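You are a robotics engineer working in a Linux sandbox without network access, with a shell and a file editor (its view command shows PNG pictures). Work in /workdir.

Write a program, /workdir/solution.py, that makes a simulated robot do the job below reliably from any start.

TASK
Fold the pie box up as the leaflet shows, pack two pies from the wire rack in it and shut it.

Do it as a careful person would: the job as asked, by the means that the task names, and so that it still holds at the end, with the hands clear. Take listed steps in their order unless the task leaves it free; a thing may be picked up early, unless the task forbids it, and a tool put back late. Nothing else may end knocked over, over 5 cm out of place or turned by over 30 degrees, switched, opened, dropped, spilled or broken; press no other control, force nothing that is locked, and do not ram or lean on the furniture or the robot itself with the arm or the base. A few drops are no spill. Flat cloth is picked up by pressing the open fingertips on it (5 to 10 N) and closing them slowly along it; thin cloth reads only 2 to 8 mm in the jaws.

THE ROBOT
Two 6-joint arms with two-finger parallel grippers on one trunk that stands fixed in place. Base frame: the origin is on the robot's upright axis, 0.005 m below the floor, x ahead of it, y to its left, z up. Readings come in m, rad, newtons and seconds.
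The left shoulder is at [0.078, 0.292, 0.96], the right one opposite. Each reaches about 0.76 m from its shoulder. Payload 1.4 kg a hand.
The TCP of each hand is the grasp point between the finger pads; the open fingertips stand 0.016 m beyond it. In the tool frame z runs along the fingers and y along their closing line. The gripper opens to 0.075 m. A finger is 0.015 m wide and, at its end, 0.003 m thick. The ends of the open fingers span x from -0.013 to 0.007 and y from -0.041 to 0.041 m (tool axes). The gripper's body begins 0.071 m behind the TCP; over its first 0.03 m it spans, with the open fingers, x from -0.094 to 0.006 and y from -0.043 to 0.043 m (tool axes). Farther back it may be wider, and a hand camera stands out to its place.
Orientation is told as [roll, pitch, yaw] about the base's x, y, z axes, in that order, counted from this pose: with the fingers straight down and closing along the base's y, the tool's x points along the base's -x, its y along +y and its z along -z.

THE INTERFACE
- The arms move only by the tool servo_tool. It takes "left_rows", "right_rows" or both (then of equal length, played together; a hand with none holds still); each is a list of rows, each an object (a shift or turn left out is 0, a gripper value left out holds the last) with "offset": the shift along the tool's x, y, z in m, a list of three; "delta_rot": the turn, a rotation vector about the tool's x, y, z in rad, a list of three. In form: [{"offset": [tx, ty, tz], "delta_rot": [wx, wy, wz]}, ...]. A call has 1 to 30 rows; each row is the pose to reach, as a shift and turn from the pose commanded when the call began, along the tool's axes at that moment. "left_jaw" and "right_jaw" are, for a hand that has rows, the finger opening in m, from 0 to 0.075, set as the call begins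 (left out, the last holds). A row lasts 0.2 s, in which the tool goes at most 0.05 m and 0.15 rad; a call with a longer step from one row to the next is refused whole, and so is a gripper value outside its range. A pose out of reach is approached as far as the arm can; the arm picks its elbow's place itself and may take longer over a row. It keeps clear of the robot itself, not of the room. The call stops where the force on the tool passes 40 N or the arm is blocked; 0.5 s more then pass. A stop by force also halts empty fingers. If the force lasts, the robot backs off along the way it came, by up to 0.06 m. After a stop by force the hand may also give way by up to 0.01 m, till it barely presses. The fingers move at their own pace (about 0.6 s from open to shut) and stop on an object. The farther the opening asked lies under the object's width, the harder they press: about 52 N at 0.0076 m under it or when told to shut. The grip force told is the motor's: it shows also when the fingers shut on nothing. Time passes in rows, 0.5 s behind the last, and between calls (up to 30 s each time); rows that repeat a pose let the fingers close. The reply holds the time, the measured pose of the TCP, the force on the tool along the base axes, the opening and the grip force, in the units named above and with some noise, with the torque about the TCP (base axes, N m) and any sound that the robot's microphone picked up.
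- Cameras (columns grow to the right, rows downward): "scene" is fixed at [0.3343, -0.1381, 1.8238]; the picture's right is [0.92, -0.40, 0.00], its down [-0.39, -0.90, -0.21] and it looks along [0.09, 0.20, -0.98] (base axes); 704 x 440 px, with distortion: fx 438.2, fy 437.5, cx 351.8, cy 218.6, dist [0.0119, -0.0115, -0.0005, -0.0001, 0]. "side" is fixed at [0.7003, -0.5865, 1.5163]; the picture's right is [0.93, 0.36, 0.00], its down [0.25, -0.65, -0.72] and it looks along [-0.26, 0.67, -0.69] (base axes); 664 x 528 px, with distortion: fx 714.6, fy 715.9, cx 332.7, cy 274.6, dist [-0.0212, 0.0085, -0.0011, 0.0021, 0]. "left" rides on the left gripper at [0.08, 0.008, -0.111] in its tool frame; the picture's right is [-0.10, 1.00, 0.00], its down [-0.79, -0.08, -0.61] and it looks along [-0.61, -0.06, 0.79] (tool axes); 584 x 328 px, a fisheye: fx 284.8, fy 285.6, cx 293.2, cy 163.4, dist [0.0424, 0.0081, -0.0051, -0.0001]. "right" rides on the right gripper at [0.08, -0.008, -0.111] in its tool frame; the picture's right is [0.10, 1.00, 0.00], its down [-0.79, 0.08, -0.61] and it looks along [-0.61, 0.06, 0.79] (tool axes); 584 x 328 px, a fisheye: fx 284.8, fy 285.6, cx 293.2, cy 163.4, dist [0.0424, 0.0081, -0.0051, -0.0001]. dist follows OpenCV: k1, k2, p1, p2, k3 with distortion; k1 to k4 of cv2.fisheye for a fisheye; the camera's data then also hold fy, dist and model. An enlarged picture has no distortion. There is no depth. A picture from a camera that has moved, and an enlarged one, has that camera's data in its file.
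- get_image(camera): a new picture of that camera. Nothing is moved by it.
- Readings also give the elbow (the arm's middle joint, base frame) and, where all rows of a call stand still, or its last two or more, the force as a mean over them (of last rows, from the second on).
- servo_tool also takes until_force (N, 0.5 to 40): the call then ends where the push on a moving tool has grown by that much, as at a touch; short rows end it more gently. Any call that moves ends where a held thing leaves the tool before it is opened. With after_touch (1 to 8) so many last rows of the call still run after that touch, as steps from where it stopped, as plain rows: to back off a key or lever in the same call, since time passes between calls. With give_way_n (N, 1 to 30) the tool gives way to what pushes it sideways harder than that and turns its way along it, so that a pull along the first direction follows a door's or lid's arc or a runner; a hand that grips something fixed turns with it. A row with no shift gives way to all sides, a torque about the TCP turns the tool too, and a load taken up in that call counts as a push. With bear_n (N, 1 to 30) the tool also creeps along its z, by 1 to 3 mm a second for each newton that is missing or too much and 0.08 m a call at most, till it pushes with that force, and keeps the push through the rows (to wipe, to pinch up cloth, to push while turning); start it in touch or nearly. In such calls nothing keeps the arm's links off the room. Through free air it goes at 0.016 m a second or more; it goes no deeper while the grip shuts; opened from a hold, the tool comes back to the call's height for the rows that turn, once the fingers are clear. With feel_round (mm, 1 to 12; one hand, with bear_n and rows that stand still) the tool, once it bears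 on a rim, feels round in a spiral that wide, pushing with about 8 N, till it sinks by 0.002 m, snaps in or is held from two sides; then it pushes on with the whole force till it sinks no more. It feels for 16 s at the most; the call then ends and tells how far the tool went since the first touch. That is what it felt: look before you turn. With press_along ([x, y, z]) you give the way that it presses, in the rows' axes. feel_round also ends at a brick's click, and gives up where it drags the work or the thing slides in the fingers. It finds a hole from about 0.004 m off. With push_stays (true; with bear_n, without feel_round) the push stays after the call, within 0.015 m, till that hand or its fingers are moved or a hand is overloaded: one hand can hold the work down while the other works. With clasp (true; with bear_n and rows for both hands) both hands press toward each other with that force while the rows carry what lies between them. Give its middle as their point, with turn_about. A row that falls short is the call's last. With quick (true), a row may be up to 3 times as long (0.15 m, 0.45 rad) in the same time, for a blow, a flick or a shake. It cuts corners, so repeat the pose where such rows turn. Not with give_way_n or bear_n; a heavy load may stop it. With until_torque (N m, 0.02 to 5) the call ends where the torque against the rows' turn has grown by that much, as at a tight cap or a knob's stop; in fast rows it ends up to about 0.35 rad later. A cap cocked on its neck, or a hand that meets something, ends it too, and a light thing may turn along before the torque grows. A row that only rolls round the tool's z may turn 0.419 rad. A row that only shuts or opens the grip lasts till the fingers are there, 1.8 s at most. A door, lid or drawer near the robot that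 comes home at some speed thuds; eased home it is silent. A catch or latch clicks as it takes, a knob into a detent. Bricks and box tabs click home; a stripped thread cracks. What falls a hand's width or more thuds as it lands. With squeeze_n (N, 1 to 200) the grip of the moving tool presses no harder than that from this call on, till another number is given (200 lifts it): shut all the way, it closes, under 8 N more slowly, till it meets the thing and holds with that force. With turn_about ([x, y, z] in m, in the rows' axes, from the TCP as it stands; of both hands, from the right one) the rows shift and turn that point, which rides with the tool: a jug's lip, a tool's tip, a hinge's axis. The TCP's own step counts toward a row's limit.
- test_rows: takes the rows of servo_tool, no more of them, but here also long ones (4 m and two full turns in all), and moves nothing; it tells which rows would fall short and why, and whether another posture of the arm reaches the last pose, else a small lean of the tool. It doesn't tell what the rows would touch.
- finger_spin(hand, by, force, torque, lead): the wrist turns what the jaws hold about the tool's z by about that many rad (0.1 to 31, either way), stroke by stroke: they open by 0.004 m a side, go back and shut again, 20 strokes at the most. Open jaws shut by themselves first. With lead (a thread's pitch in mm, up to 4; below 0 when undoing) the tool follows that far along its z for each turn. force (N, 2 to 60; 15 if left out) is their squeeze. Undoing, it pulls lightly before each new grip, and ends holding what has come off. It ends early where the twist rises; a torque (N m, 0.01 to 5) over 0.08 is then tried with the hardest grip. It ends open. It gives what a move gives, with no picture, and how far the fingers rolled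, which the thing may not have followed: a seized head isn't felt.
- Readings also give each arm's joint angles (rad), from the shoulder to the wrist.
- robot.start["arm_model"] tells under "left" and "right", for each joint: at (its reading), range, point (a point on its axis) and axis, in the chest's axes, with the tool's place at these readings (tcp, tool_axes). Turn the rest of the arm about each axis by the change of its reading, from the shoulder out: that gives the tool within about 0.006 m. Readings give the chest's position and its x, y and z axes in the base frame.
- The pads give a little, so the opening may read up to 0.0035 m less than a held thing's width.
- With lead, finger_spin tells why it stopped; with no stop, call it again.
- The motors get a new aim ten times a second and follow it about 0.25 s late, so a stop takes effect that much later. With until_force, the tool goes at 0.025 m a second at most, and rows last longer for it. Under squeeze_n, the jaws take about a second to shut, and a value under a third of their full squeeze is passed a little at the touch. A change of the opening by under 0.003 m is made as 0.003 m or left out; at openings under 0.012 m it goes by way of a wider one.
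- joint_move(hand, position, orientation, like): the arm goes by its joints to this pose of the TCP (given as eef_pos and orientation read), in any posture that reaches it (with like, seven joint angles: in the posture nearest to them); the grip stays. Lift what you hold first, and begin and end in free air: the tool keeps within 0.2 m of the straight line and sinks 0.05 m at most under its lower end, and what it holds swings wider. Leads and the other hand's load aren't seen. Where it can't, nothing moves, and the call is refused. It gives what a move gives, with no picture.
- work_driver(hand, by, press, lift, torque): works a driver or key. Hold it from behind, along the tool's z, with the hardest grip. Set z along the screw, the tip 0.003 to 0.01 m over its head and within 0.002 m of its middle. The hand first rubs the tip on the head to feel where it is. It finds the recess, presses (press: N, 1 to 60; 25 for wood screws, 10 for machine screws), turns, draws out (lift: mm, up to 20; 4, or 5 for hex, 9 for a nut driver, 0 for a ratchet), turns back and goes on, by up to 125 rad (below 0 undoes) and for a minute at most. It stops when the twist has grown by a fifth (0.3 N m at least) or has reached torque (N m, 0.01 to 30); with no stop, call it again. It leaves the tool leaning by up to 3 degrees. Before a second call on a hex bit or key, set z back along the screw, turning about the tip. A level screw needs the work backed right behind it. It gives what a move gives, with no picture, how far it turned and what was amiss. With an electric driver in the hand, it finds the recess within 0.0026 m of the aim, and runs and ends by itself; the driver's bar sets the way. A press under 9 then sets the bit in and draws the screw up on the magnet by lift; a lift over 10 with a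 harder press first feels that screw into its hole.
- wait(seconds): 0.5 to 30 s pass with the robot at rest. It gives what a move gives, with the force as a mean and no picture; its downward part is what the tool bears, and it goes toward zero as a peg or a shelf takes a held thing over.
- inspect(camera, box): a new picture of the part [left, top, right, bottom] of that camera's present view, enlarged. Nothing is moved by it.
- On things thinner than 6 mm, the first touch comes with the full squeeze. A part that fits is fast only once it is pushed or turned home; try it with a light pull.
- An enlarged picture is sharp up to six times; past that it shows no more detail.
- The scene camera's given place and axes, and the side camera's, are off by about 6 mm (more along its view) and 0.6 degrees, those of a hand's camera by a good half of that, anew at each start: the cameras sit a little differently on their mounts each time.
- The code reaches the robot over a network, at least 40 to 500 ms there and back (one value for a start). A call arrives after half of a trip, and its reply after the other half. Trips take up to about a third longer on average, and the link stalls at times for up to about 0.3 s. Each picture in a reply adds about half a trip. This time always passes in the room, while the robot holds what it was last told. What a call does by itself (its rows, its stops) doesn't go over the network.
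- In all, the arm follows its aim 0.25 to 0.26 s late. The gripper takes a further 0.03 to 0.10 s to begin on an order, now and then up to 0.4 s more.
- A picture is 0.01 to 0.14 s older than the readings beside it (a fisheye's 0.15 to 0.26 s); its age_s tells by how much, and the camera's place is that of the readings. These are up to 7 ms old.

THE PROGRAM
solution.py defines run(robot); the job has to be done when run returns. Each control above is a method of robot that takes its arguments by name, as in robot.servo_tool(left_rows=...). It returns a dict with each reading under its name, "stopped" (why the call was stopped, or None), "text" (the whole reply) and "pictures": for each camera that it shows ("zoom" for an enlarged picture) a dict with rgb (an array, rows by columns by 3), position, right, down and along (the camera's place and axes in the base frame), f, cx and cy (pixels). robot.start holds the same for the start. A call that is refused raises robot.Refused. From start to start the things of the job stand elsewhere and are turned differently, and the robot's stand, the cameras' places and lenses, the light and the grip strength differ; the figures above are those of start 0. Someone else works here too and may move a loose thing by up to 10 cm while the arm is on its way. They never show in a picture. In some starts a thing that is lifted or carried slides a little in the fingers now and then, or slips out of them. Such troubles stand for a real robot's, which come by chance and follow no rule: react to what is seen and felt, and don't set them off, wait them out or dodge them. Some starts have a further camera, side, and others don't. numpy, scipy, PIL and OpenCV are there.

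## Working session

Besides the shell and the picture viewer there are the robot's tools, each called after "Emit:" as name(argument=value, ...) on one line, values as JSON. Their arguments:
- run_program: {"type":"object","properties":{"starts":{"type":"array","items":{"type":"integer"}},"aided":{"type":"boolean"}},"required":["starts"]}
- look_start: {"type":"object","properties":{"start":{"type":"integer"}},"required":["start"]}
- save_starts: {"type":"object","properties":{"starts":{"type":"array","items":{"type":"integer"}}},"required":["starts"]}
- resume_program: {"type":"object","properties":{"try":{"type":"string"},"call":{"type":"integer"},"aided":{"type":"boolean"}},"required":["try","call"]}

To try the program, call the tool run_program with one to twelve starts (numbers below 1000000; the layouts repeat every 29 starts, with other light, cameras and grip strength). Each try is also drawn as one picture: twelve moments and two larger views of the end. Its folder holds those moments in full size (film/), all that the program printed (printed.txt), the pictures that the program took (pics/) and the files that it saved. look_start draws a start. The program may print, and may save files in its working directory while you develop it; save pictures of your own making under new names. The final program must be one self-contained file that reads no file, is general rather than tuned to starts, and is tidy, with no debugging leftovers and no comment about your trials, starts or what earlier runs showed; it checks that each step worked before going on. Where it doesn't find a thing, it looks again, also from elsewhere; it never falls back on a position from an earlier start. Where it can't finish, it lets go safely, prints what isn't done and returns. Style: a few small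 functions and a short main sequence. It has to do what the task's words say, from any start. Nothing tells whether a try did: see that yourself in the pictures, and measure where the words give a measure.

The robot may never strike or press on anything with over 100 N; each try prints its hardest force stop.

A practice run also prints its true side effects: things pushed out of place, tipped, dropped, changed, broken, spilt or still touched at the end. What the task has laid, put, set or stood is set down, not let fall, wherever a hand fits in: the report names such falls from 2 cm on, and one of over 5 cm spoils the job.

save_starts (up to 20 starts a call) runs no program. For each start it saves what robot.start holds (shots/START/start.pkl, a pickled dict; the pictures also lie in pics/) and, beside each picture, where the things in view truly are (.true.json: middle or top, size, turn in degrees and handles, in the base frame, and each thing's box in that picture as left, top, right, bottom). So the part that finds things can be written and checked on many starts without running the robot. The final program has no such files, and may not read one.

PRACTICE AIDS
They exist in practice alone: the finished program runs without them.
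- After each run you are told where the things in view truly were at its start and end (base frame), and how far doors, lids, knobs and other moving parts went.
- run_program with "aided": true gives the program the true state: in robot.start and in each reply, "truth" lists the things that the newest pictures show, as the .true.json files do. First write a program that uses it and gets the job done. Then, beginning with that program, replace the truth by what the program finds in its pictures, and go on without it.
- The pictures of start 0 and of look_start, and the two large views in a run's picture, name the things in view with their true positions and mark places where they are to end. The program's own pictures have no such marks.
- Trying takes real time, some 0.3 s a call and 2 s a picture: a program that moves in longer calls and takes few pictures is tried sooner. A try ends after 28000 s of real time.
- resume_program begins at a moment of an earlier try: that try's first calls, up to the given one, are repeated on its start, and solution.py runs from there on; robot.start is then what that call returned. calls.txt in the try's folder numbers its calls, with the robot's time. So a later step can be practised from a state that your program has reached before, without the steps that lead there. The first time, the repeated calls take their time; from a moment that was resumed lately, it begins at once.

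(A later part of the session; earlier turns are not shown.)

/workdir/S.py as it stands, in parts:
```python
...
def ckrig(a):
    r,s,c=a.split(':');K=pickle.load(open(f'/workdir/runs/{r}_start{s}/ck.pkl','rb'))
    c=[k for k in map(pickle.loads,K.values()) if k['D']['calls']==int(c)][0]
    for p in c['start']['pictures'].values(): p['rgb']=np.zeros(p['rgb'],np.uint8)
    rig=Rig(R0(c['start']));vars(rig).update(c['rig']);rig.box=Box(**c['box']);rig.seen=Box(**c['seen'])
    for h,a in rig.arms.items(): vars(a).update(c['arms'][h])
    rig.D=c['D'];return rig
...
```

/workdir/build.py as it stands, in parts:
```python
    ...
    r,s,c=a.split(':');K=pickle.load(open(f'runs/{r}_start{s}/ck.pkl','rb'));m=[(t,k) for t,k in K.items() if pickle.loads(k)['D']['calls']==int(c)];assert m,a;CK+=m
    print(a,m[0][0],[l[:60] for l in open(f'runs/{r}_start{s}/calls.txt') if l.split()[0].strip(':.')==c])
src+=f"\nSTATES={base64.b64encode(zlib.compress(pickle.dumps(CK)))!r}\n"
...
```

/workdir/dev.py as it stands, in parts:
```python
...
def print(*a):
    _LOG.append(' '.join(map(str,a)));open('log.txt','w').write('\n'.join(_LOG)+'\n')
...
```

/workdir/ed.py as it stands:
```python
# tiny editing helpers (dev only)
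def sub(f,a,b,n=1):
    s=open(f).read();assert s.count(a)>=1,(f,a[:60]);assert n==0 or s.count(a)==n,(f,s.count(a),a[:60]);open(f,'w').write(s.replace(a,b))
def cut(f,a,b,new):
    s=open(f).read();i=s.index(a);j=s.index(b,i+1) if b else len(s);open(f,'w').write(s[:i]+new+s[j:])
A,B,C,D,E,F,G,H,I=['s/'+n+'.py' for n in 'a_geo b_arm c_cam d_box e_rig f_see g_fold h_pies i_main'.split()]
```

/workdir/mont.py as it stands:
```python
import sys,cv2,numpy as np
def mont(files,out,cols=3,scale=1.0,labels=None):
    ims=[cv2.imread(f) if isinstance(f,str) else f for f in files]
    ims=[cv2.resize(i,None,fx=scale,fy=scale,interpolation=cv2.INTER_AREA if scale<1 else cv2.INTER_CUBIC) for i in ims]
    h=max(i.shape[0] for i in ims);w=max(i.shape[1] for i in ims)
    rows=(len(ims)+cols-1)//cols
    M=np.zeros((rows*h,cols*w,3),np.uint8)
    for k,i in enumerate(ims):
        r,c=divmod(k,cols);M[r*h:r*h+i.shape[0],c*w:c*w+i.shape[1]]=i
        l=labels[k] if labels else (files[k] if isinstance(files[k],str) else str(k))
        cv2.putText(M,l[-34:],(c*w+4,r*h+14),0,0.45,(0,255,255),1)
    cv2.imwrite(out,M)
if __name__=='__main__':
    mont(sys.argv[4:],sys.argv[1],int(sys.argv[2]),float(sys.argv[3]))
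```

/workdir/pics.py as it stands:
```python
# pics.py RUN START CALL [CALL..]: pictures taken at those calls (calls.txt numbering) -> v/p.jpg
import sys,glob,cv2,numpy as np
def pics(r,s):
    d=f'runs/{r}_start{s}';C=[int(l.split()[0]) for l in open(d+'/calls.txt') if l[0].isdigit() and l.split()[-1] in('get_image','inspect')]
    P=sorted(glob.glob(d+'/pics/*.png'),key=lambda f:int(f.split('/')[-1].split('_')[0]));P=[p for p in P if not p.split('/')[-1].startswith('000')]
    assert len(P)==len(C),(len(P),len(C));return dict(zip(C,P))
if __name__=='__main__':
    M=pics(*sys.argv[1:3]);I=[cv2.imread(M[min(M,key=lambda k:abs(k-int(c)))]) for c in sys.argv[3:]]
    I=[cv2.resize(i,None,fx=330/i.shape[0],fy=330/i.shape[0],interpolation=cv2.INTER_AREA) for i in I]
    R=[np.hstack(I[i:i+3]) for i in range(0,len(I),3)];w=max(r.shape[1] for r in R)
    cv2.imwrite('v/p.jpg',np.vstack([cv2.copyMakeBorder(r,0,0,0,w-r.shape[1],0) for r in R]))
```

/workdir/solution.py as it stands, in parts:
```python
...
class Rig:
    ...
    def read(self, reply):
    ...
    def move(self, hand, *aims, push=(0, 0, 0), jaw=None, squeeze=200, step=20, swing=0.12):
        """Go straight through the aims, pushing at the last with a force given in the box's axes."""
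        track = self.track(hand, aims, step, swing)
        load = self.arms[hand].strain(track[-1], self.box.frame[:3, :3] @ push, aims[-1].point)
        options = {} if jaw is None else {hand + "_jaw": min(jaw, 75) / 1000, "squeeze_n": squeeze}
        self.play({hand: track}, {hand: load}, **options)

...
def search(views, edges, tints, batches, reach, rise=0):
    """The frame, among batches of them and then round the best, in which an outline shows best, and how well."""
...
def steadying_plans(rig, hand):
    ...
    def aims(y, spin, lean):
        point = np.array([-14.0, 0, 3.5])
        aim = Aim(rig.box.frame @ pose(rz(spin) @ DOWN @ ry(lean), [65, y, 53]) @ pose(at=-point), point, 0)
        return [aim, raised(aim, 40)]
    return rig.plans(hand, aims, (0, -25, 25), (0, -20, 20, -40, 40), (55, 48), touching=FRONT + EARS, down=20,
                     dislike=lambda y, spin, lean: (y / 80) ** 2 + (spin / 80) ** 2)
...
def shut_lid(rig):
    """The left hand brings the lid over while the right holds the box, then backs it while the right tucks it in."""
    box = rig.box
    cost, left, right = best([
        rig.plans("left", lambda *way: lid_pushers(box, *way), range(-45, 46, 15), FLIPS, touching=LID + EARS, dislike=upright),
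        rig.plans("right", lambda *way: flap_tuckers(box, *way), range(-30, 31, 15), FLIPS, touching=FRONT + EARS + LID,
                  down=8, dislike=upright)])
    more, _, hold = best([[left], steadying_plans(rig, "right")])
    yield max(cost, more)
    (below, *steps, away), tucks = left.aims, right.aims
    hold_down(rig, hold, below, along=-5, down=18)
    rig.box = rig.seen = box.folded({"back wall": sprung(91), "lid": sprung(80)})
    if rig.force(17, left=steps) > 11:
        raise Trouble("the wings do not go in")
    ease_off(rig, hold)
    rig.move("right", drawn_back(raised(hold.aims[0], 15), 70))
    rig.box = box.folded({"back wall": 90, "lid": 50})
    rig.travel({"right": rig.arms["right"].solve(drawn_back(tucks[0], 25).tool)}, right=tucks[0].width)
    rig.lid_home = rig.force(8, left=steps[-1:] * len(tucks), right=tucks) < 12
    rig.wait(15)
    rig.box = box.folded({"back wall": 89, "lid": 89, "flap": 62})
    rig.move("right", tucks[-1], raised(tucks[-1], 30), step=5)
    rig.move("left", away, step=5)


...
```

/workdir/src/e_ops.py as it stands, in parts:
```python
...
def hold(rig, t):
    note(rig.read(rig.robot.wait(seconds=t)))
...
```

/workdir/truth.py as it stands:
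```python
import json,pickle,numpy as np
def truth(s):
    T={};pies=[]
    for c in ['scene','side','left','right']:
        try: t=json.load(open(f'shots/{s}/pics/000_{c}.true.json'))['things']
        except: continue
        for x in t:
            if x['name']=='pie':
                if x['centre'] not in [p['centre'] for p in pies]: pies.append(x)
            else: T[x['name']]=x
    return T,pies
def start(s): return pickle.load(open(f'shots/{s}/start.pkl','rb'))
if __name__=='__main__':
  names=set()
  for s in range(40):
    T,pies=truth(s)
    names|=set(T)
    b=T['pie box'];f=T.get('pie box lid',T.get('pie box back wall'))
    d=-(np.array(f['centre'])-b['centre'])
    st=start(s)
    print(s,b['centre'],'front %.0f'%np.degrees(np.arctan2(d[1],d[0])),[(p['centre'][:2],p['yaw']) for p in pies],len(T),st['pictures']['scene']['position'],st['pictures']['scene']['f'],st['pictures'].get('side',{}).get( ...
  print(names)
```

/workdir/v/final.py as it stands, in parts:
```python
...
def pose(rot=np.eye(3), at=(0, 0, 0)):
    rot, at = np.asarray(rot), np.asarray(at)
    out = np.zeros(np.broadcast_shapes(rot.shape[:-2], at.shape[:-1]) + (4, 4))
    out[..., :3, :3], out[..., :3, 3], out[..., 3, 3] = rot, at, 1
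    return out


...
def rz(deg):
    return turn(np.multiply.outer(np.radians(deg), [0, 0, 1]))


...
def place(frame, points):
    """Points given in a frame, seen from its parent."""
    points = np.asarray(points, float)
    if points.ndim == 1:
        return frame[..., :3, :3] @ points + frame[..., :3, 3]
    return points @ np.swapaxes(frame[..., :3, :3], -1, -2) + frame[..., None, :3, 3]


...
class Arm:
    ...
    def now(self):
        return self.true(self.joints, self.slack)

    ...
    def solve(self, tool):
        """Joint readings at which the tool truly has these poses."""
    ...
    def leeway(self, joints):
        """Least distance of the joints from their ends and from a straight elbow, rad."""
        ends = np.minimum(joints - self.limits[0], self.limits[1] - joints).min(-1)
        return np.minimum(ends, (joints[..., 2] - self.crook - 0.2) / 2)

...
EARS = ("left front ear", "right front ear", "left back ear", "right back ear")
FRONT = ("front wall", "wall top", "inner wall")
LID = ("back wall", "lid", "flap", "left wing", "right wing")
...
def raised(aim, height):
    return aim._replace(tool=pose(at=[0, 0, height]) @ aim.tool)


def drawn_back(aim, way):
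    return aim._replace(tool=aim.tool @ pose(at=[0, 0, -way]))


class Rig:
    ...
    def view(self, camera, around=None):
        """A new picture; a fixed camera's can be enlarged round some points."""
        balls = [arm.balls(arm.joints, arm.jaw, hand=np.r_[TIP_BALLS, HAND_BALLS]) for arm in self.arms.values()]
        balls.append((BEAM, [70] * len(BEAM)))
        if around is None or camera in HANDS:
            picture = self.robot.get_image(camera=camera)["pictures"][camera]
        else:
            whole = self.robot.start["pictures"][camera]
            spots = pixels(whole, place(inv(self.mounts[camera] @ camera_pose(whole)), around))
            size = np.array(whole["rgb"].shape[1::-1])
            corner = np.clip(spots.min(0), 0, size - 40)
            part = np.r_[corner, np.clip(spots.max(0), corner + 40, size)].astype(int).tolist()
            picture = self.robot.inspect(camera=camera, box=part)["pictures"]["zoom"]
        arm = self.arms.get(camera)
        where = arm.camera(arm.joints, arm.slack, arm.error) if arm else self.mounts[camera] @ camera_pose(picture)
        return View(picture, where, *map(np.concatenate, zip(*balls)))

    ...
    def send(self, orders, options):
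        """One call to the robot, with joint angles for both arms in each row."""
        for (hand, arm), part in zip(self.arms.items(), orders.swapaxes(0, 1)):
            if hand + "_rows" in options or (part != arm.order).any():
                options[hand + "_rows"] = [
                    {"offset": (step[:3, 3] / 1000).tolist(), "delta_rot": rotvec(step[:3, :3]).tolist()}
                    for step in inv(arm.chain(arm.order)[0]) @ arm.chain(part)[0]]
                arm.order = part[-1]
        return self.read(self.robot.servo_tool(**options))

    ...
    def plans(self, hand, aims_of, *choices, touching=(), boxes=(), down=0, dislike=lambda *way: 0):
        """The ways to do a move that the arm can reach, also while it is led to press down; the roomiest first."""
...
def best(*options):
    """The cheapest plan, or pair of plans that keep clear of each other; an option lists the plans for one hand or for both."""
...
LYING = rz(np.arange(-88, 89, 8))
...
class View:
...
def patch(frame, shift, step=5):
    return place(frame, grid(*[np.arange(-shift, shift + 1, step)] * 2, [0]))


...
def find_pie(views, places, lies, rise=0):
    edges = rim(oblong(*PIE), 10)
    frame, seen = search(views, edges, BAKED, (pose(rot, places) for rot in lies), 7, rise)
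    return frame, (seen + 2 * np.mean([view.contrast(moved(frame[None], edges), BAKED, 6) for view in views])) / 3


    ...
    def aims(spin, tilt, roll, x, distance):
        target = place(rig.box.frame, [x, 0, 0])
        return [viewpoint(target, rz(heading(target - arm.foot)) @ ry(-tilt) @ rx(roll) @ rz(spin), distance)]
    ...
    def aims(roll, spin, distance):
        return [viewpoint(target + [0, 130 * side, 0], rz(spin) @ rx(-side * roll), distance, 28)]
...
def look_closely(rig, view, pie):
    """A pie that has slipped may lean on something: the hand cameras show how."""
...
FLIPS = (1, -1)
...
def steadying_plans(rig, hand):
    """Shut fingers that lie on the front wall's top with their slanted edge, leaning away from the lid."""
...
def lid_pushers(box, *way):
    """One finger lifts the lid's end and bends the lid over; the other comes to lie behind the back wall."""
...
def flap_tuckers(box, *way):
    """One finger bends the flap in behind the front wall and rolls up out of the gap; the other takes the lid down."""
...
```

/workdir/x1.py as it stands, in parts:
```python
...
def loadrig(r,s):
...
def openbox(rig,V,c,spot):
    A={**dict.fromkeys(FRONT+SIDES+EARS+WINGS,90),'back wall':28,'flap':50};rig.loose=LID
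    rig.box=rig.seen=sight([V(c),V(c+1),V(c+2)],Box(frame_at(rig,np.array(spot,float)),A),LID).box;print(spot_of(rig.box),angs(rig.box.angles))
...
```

```bash
cd /workdir && cat > y.py <<'E'
from x1 import *
for s,c,spot in(('186',1028,[384,146,-87]),('186',1105,[384,146,-87]),('188',1009,[456,86,-63]),('188',1048,[456,86,-63])):
    rig,V=loadrig('098',s);openbox(rig,V,c,spot);rig.pies=[];box=rig.box
    cost,left,right=best([rig.plans("left", lambda *way: lid_pushers(box, *way), range(-45, 46, 15), FLIPS, touching=LID + EARS, dislike=upright),
        rig.plans("right", lambda *way: flap_tuckers(box, *way), range(-30, 31, 15), FLIPS, touching=FRONT + EARS + LID,down=8, dislike=upright)])
    P=steadying_plans(rig,'right');more,_,hold=best([[left],P]);a=rig.arms['right'];print(round(cost,2),round(more,2),left.way,hold.way)
    for p in P[:7]:
        j=a.solve(np.array([p.aims[0].tool,drawn_back(raised(p.aims[0],15),70).tool]));print('  ',round(p.cost,2),p.way,a.leeway(j),j[1])
E
python3 y.py; cat dry.py
```

```text
[468.34  91.54 -64.05] FW90 WT90 IW90 BW45 LID29 FL52 LS90 LW91 LF90 LB90 RS90 RW91 RF90 RB90
1.3 0.36 (0, 1) (-25, 0, 48)
   0.28 (-25, 0, 48) [ 0.16 -0.1 ] [0.28 1.46 0.24 1.63 0.72 1.28]
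   0.46 (0, -20, 48) [0.1  0.25] [0.29 0.92 1.31 0.7  0.72 1.81]
   0.52 (-25, -20, 48) [0.1  0.26] [0.28 0.84 1.48 0.63 0.72 1.8 ]
   0.53 (-25, 0, 55) [ 0.11 -0.16] [0.25 1.54 0.18 1.7  0.61 1.19]
   0.6 (25, -20, 48) [0.09 0.24] [0.29 1.03 1.11 0.79 0.72 1.82]
   1.04 (-25, -20, 55) [0.07 0.27] [0.24 0.88 1.52 0.54 0.6  1.79]
   1.13 (0, -20, 55) [0.06 0.26] [0.25 0.96 1.35 0.6  0.6  1.8 ]
[386.2  147.76 -86.62] FW90 WT90 IW90 BW46 LID28 FL49 LS90 LW90 LF90 LB90 RS90 RW92 RF90 RB90
1.28 0.15 (0, 1) (0, 20, 48)
   0.08 (0, 20, 48) [0.28 0.45] [0.45 0.88 1.38 0.81 0.7  1.61]
   0.1 (0, 20, 55) [0.27 0.48] [0.42 0.93 1.39 0.78 0.58 1.57]
   0.17 (25, 20, 48) [0.31 0.38] [0.43 0.98 1.19 0.93 0.7  1.58]
   0.19 (-25, 20, 48) [0.23 0.41] [0.48 0.79 1.55 0.71 0.7  1.65]
   0.2 (25, 20, 55) [0.31 0.38] [0.4  1.03 1.2  0.91 0.58 1.53]
   0.2 (-25, 20, 55) [0.22 0.46] [0.44 0.85 1.56 0.67 0.58 1.6 ]
   0.38 (-25, 40, 48) [0.27 0.04] [0.49 1.24 0.69 1.49 0.74 1.15]
[453.58 109.14 -61.28] FW90 WT90 IW90 BW26 FL52 LS90 LW89 LF90 LB90 RS90 RW90 RF90 RB90
1.4 0.71 (-15, 1) (-25, 0, 48)
   0.54 (-25, 0, 48) [ 0.11 -0.14] [0.32 1.49 0.19 1.67 0.74 1.3 ]
   0.71 (0, -20, 48) [0.08 0.23] [0.33 0.95 1.27 0.74 0.74 1.83]
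   0.72 (-25, -20, 48) [0.08 0.24] [0.32 0.86 1.45 0.66 0.74 1.82]
   0.9 (25, -20, 48) [0.07 0.22] [0.34 1.06 1.07 0.83 0.74 1.84]
   1.56 (-25, -20, 55) [0.05 0.26] [0.29 0.9  1.48 0.58 0.61 1.8 ]
   1.84 (0, -20, 55) [0.05 0.24] [0.3  0.99 1.32 0.65 0.61 1.82]
   1.97 (-25, 0, 55) [ 0.06 -0.21] [0.29 1.57 0.13 1.74 0.63 1.21]
[459.09  92.22 -60.84] FW90 WT90 IW90 BW46 LID29 FL50 LS90 LW87 LF90 LB90 RS90 RW91 RF90 RB90
1.29 0.32 (0, 1) (0, -20, 48)
   0.21 (0, -20, 48) [0.14 0.29] [0.29 0.97 1.23 0.81 0.73 1.77]
   0.29 (-25, -20, 48) [0.15 0.31] [0.28 0.88 1.4  0.74 0.73 1.75]
   0.33 (0, -20, 55) [0.12 0.32] [0.26 1.01 1.26 0.74 0.61 1.74]
   0.34 (25, -20, 48) [0.13 0.28] [0.3  1.08 1.01 0.9  0.73 1.78]
   0.38 (-25, -20, 55) [0.13 0.34] [0.25 0.93 1.43 0.67 0.61 1.72]
   0.5 (25, -20, 55) [0.11 0.29] [0.27 1.11 1.06 0.82 0.61 1.76]
   1.14 (-25, 0, 48) [ 0.08 -0.2 ] [0.29 1.51 0.15 1.73 0.75 1.24]
# dry run with an ideal robot: checks planning and placement over layouts
import S
from S import *
from multiprocessing import Pool
import warnings,traceback;warnings.simplefilter('ignore')
def one(s):
    log=[];t0=time.time();rig=dryrig(s)
    def play(tracks,loads={},**o):
        for h,t in tracks.items():
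            a=rig.arms[h];a.goal=a.joints=a.order=t[-1];a.jaw=o.get(h+'_jaw',a.jaw/1000)*1000
            if o.get('squeeze_n',200)<20: a.jaw=44
    rig.take=lambda h:0;rig.has_pie=lambda h:1;rig.clicks=2;rig.play=play;rig.wait=lambda s:0
    for a in rig.arms.values(): a.error[9:12]=np.random.default_rng(s).normal(0,.04,3)
    def rep(t='',*a,**k):
        if t.startswith('=='): log.append(' '+t[3:7]+''.join(w[0].upper() for w in re.findall('[a-z]+',t[t.index('('):])))
        if t.startswith('way'): log.append(re.sub(r'\.? +',',',t[4:].replace(' None','').replace('.]',']')) if 'None' not in t or float(t.split()[1])>2 else '')
        if t.startswith('plan') and 'array' in t: log.append('{'+re.sub(r'array|[ \'()]|left|right|\.0?(?=,)|plan','',t)+'}')
        if t.startswith('TROUBLE'): log.append('!'+','.join(f.name for f in traceback.extract_tb(sys.exc_info()[2])[1:])+str(spot_of(rig.box).round()))
    S.rep=rep;S.look_at_box=S.look_at_pies=S.look_at_rack=lambda r:0;S.attempt.__kwdefaults__['looks']=();S.come_to_box=lambda r,**a:r.approach(**a);rig.view=lambda *a:0
    S.find_pie=lambda v,P,L:(min(rig.pies,key=lambda p:norm(p[:3,3]-P.mean(0))),1)
    def pr(r):
        P,R=list(r.pies),r.rack;yield from PR(r);r.pies=[p if r.box.holds(p) else r.rack@inv(R)@p for p in P]
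    def cr(r,n):
        yield from CR(r,n)
        r.box=r.box.folded({n:{0:13,13:38,38:70,70:87.5}[r.box.angles[n]]})
    try: [st(rig) for st in list(STAGES)[1:]]
    except Trouble as e: log.append(' FAIL:%s'%str(e).replace(' ','_'))
    return f"{s} t{time.time()-t0:.0f} br{heading(rig.brink[:,0]):.0f}:"+re.sub(r' [a-zA-Z_]+(?= |$)','',''.join(log))
PR=pull_rack
for r in Pool(2).imap(one,eval(sys.argv[1])): print(r,flush=True)
```

```bash
cd /workdir && cmp solution.py old/solution_098.py && diff -r s old/s_098; cat > y.py <<'E'
from S import *
import re
for d in sorted(glob.glob('runs/08[25]_start*/ck.pkl')):
    r,s=d[5:-7].split('_start');m=re.search(r'== shut_lid \(\) ck(\d+)',open(d[:-6]+'log.txt').read())
    if m:
        rig=ckrig(f'{r}:{s}:{m[1]}')
        try: c=next(shut_lid(rig))
        except Trouble: c=99
        P=steadying_plans(rig,'right');print('%s:%.1f/%.1f/%d'%(s,c,P[0].cost if P else 99,len(P)),end=' ')
print()
E
python3 y.py; python3 - <<'E'
from ed import *
sub(G,'''        return [aim, raised(aim, 40)]
''','''        return [aim, raised(aim, 40), drawn_back(raised(aim, 15), 70)]
''')
sub(G,'rig.move("right", drawn_back(raised(hold.aims[0], 15), 70))','rig.move("right", hold.aims[-1])')
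E
python3 y.py
```

```text
118:1.6/0.3/2 119:1.4/0.4/6 120:1.9/0.1/9 121:1.6/0.1/8 122:1.3/0.0/11 125:1.2/0.1/7 132:1.8/0.1/8 136:1.8/0.1/6 139:1.2/0.1/12 140:99.0/0.2/6 141:99.0/1.4/2 145:1.3/0.1/7 146:1.5/0.0/12 152:1.4/0.1/9 153:1.3/0.0/12 155:6.5/0.0/11 157:1.8/0.1/9 159:1.4/0.1/7 162:1.3/0.0/7 171:99.0/0.1/9 
118:6.7/6.3/1 119:1.4/0.4/6 120:1.9/0.1/7 121:1.6/0.1/6 122:1.3/0.0/7 125:1.2/0.1/6 132:1.8/0.1/6 136:1.8/0.1/6 139:1.2/0.1/11 140:99.0/0.2/5 141:99.0/1.4/2 145:1.3/0.1/6 146:1.5/0.0/9 152:1.4/0.1/7 153:1.3/0.0/9 155:6.5/0.0/7 157:1.8/0.1/7 159:1.4/0.1/6 162:1.3/0.0/6 171:99.0/0.1/7 
```

```bash
cd /workdir && cat > x.py <<'E'
from x1 import *
import re
def test(w,pie,l):
    o=l
    for name,P in(('ok',pie),('y40',pie@pose(at=[0,40,0])),('x30',pie@pose(at=[30,0,0])),('x15',pie@pose(at=[15,0,0])),('r30',pie@pose(rz(30))),('far',pie@pose(at=[0,100,0]))):
        (f,here),(_,seen)=(find_pie([w],patch(P,sh)+[0,0,5],lies@P[:3,:3]) for sh,lies in((5,rz(np.zeros(1))),(30,LYING)))
        o+=' |%s %.2f %.2f %s'%(name,here,seen,np.int32((inv(P)@f)[[0,0,1],[1,3,3]]*[57,1,1]))
    print(o,flush=True)
rig,V=loadrig('098','182');openbox(rig,V,1033,[380,27,-75])
v=V(1043);pie,seen=find_pie([v],patch(rig.box.frame,55)+[0,0,8],LYING);it=iter([1047,1051]);rig.peer=lambda g:0;rig.view=lambda h:V(next(it));pie,seen=look_closely(rig,v,pie)
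for h in(1027,1056,1085,1114): test(V(h,65),pie,str(h))
for r,s in(('098','182'),('098','186'),('098','188')):
    rig,V=loadrig(r,s);L=[l.split() for l in open(f'runs/{r}_start{s}/calls.txt') if l[0].isdigit()];K=[l[3] for l in L]
    for i in range(3,len(K)):
        if K[i-3:i+1]==['servo_tool','inspect','get_image','get_image'] and int(L[i][0]) not in(1027,1056,1085,1114):
            w=V(int(L[i][0]),75);a=rig.arms['right'];test(w,min(rig.pies,key=lambda p:norm(p[:3,3]-place(a.now(),[0,0,70]))),s)
E
python3 x.py
```

```text
[385.03  27.22 -73.75] FW90 WT90 IW90 BW27 LID3 FL54 LS90 LW90 LF90 LB90 RS90 RW90 RF90 RB90
1027 |ok 0.50 0.56 [-11  -5   5] |y40 0.21 0.48 [10 -2  0] |x30 0.30 0.56 [ 13  14 -11] |x15 0.35 0.56 [  6 -12   3] |r30 0.42 0.58 [17 -2  4] |far 0.37 0.41 [-1 14 22]
1056 |ok 0.39 0.56 [-10  -4  10] |y40 0.33 0.36 [-9 -7 -3] |x30 0.27 0.52 [ 4 -1 -5] |x15 0.37 0.52 [ -8 -13  -5] |r30 0.52 0.52 [ 17  -7 -17] |far 0.39 0.47 [  0  -9 -14]
1085 |ok 0.48 0.54 [-11  -6   5] |y40 0.26 0.47 [ 0 -8 -6] |x30 0.30 0.54 [17  3 -8] |x15 0.33 0.54 [  7 -11   2] |r30 0.42 0.59 [17 -3  2] |far 0.37 0.52 [ 0 14 22]
1114 |ok 0.78 0.78 [-3 -1 -1] |y40 0.58 0.76 [  0   1 -20] |x30 0.45 0.78 [ -5 -20   0] |x15 0.77 0.78 [ -2 -15   0] |r30 0.70 0.71 [18  0  8] |far 0.25 0.32 [-13  -4  11]
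182 |ok 0.94 0.94 [ 0  0 -3] |y40 0.50 0.96 [ -1  -1 -18] |x30 0.51 0.94 [  0 -19  -3] |x15 0.95 0.94 [  0 -16  -2] |r30 0.67 0.95 [17  3 -3] |far 0.17 0.24 [-14  17  -5]
182 |ok 0.87 0.87 [ 0 -1 -2] |y40 0.54 0.86 [ -1   0 -24] |x30 0.57 0.87 [ 12 -25  -4] |x15 0.87 0.87 [  0 -16  -2] |r30 0.73 0.86 [20 -2 -4] |far 0.25 0.37 [ 13   9 -25]
186 |ok 0.92 0.92 [ 1 -1  3] |y40 0.59 0.92 [  2  -1 -26] |x30 0.91 0.92 [ -1 -31   0] |x15 0.92 0.92 [  1 -16   3] |r30 0.62 0.93 [19 -3  2] |far 0.27 0.39 [-10  -6 -23]
186 |ok 0.22 0.18 [-17   8 -10] |y40 0.25 0.18 [  9   8 -20] |x30 0.20 0.29 [-18 -21  -9] |x15 0.20 0.30 [-18  -6  -9] |r30 0.33 0.31 [-12   3  19] |far 0.15 0.30 [7 9 2]
188 |ok 0.78 0.78 [ 1 -1 -1] |y40 0.47 0.79 [  0   0 -11] |x30 0.39 0.78 [ 1  6 -6] |x15 0.75 0.78 [ -1 -14   0] |r30 0.60 0.78 [20  0  5] |far 0.17 0.31 [  1 -11   0]
188 |ok 0.86 0.83 [-1  0 -8] |y40 0.55 0.84 [  2   0 -25] |x30 0.22 0.83 [19 -9 -7] |x15 0.83 0.83 [  0 -14  -8] |r30 0.69 0.84 [20 -5 -4] |far 0.15 0.34 [ 17  13 -25]
```

```bash
cd /workdir && cmp solution.py old/solution_098.py && echo same && wc solution.py && diff -r s old/s_098; ls runs 2>/dev/null | tail -5; ls
```

```text
same
 1819 11678 90657 solution.py
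diff -r s/g_fold.py old/s_098/g_fold.py
35c35
<         return [aim, raised(aim, 40), drawn_back(raised(aim, 15), 70)]
---
>         return [aim, raised(aim, 40)]
402c402
<     rig.move("right", hold.aims[-1])
---
>     rig.move("right", drawn_back(raised(hold.aims[0], 15), 70))
098_start208
098_start210
098_start216
098_start218
098_start219
CAL.pkl
S.py
build.py
cal1.pkl
cal1.py
cal2.py
cal3.py
cal4.py
cal58.pkl
dev.py
dl.sh
drags.py
dry.out
dry.py
e1.py
e2.py
e3.py
e4.py
e5.py
e6.py
e7.py
e8.py
ed.py
ends.py
errs.py
final.py
fl.sh
last.sh
lay.pkl
lay.py
lg.sh
lift.py
loc.py
map.pkl
mont.py
old
pd.py
pics
pics.py
pie_ev.py
prof.py
pt.py
q.py
rect.py
replay.py
rk.py
runs
s
shots
sim.py
solution.py
spot.py
src
start0
t.py
t_curl.py
t_drop.py
t_job.py
t_roll.py
trk.out
trk.py
truth.py
unused.py
v
votes.py
x.out
x.py
x1.py
y.py
```

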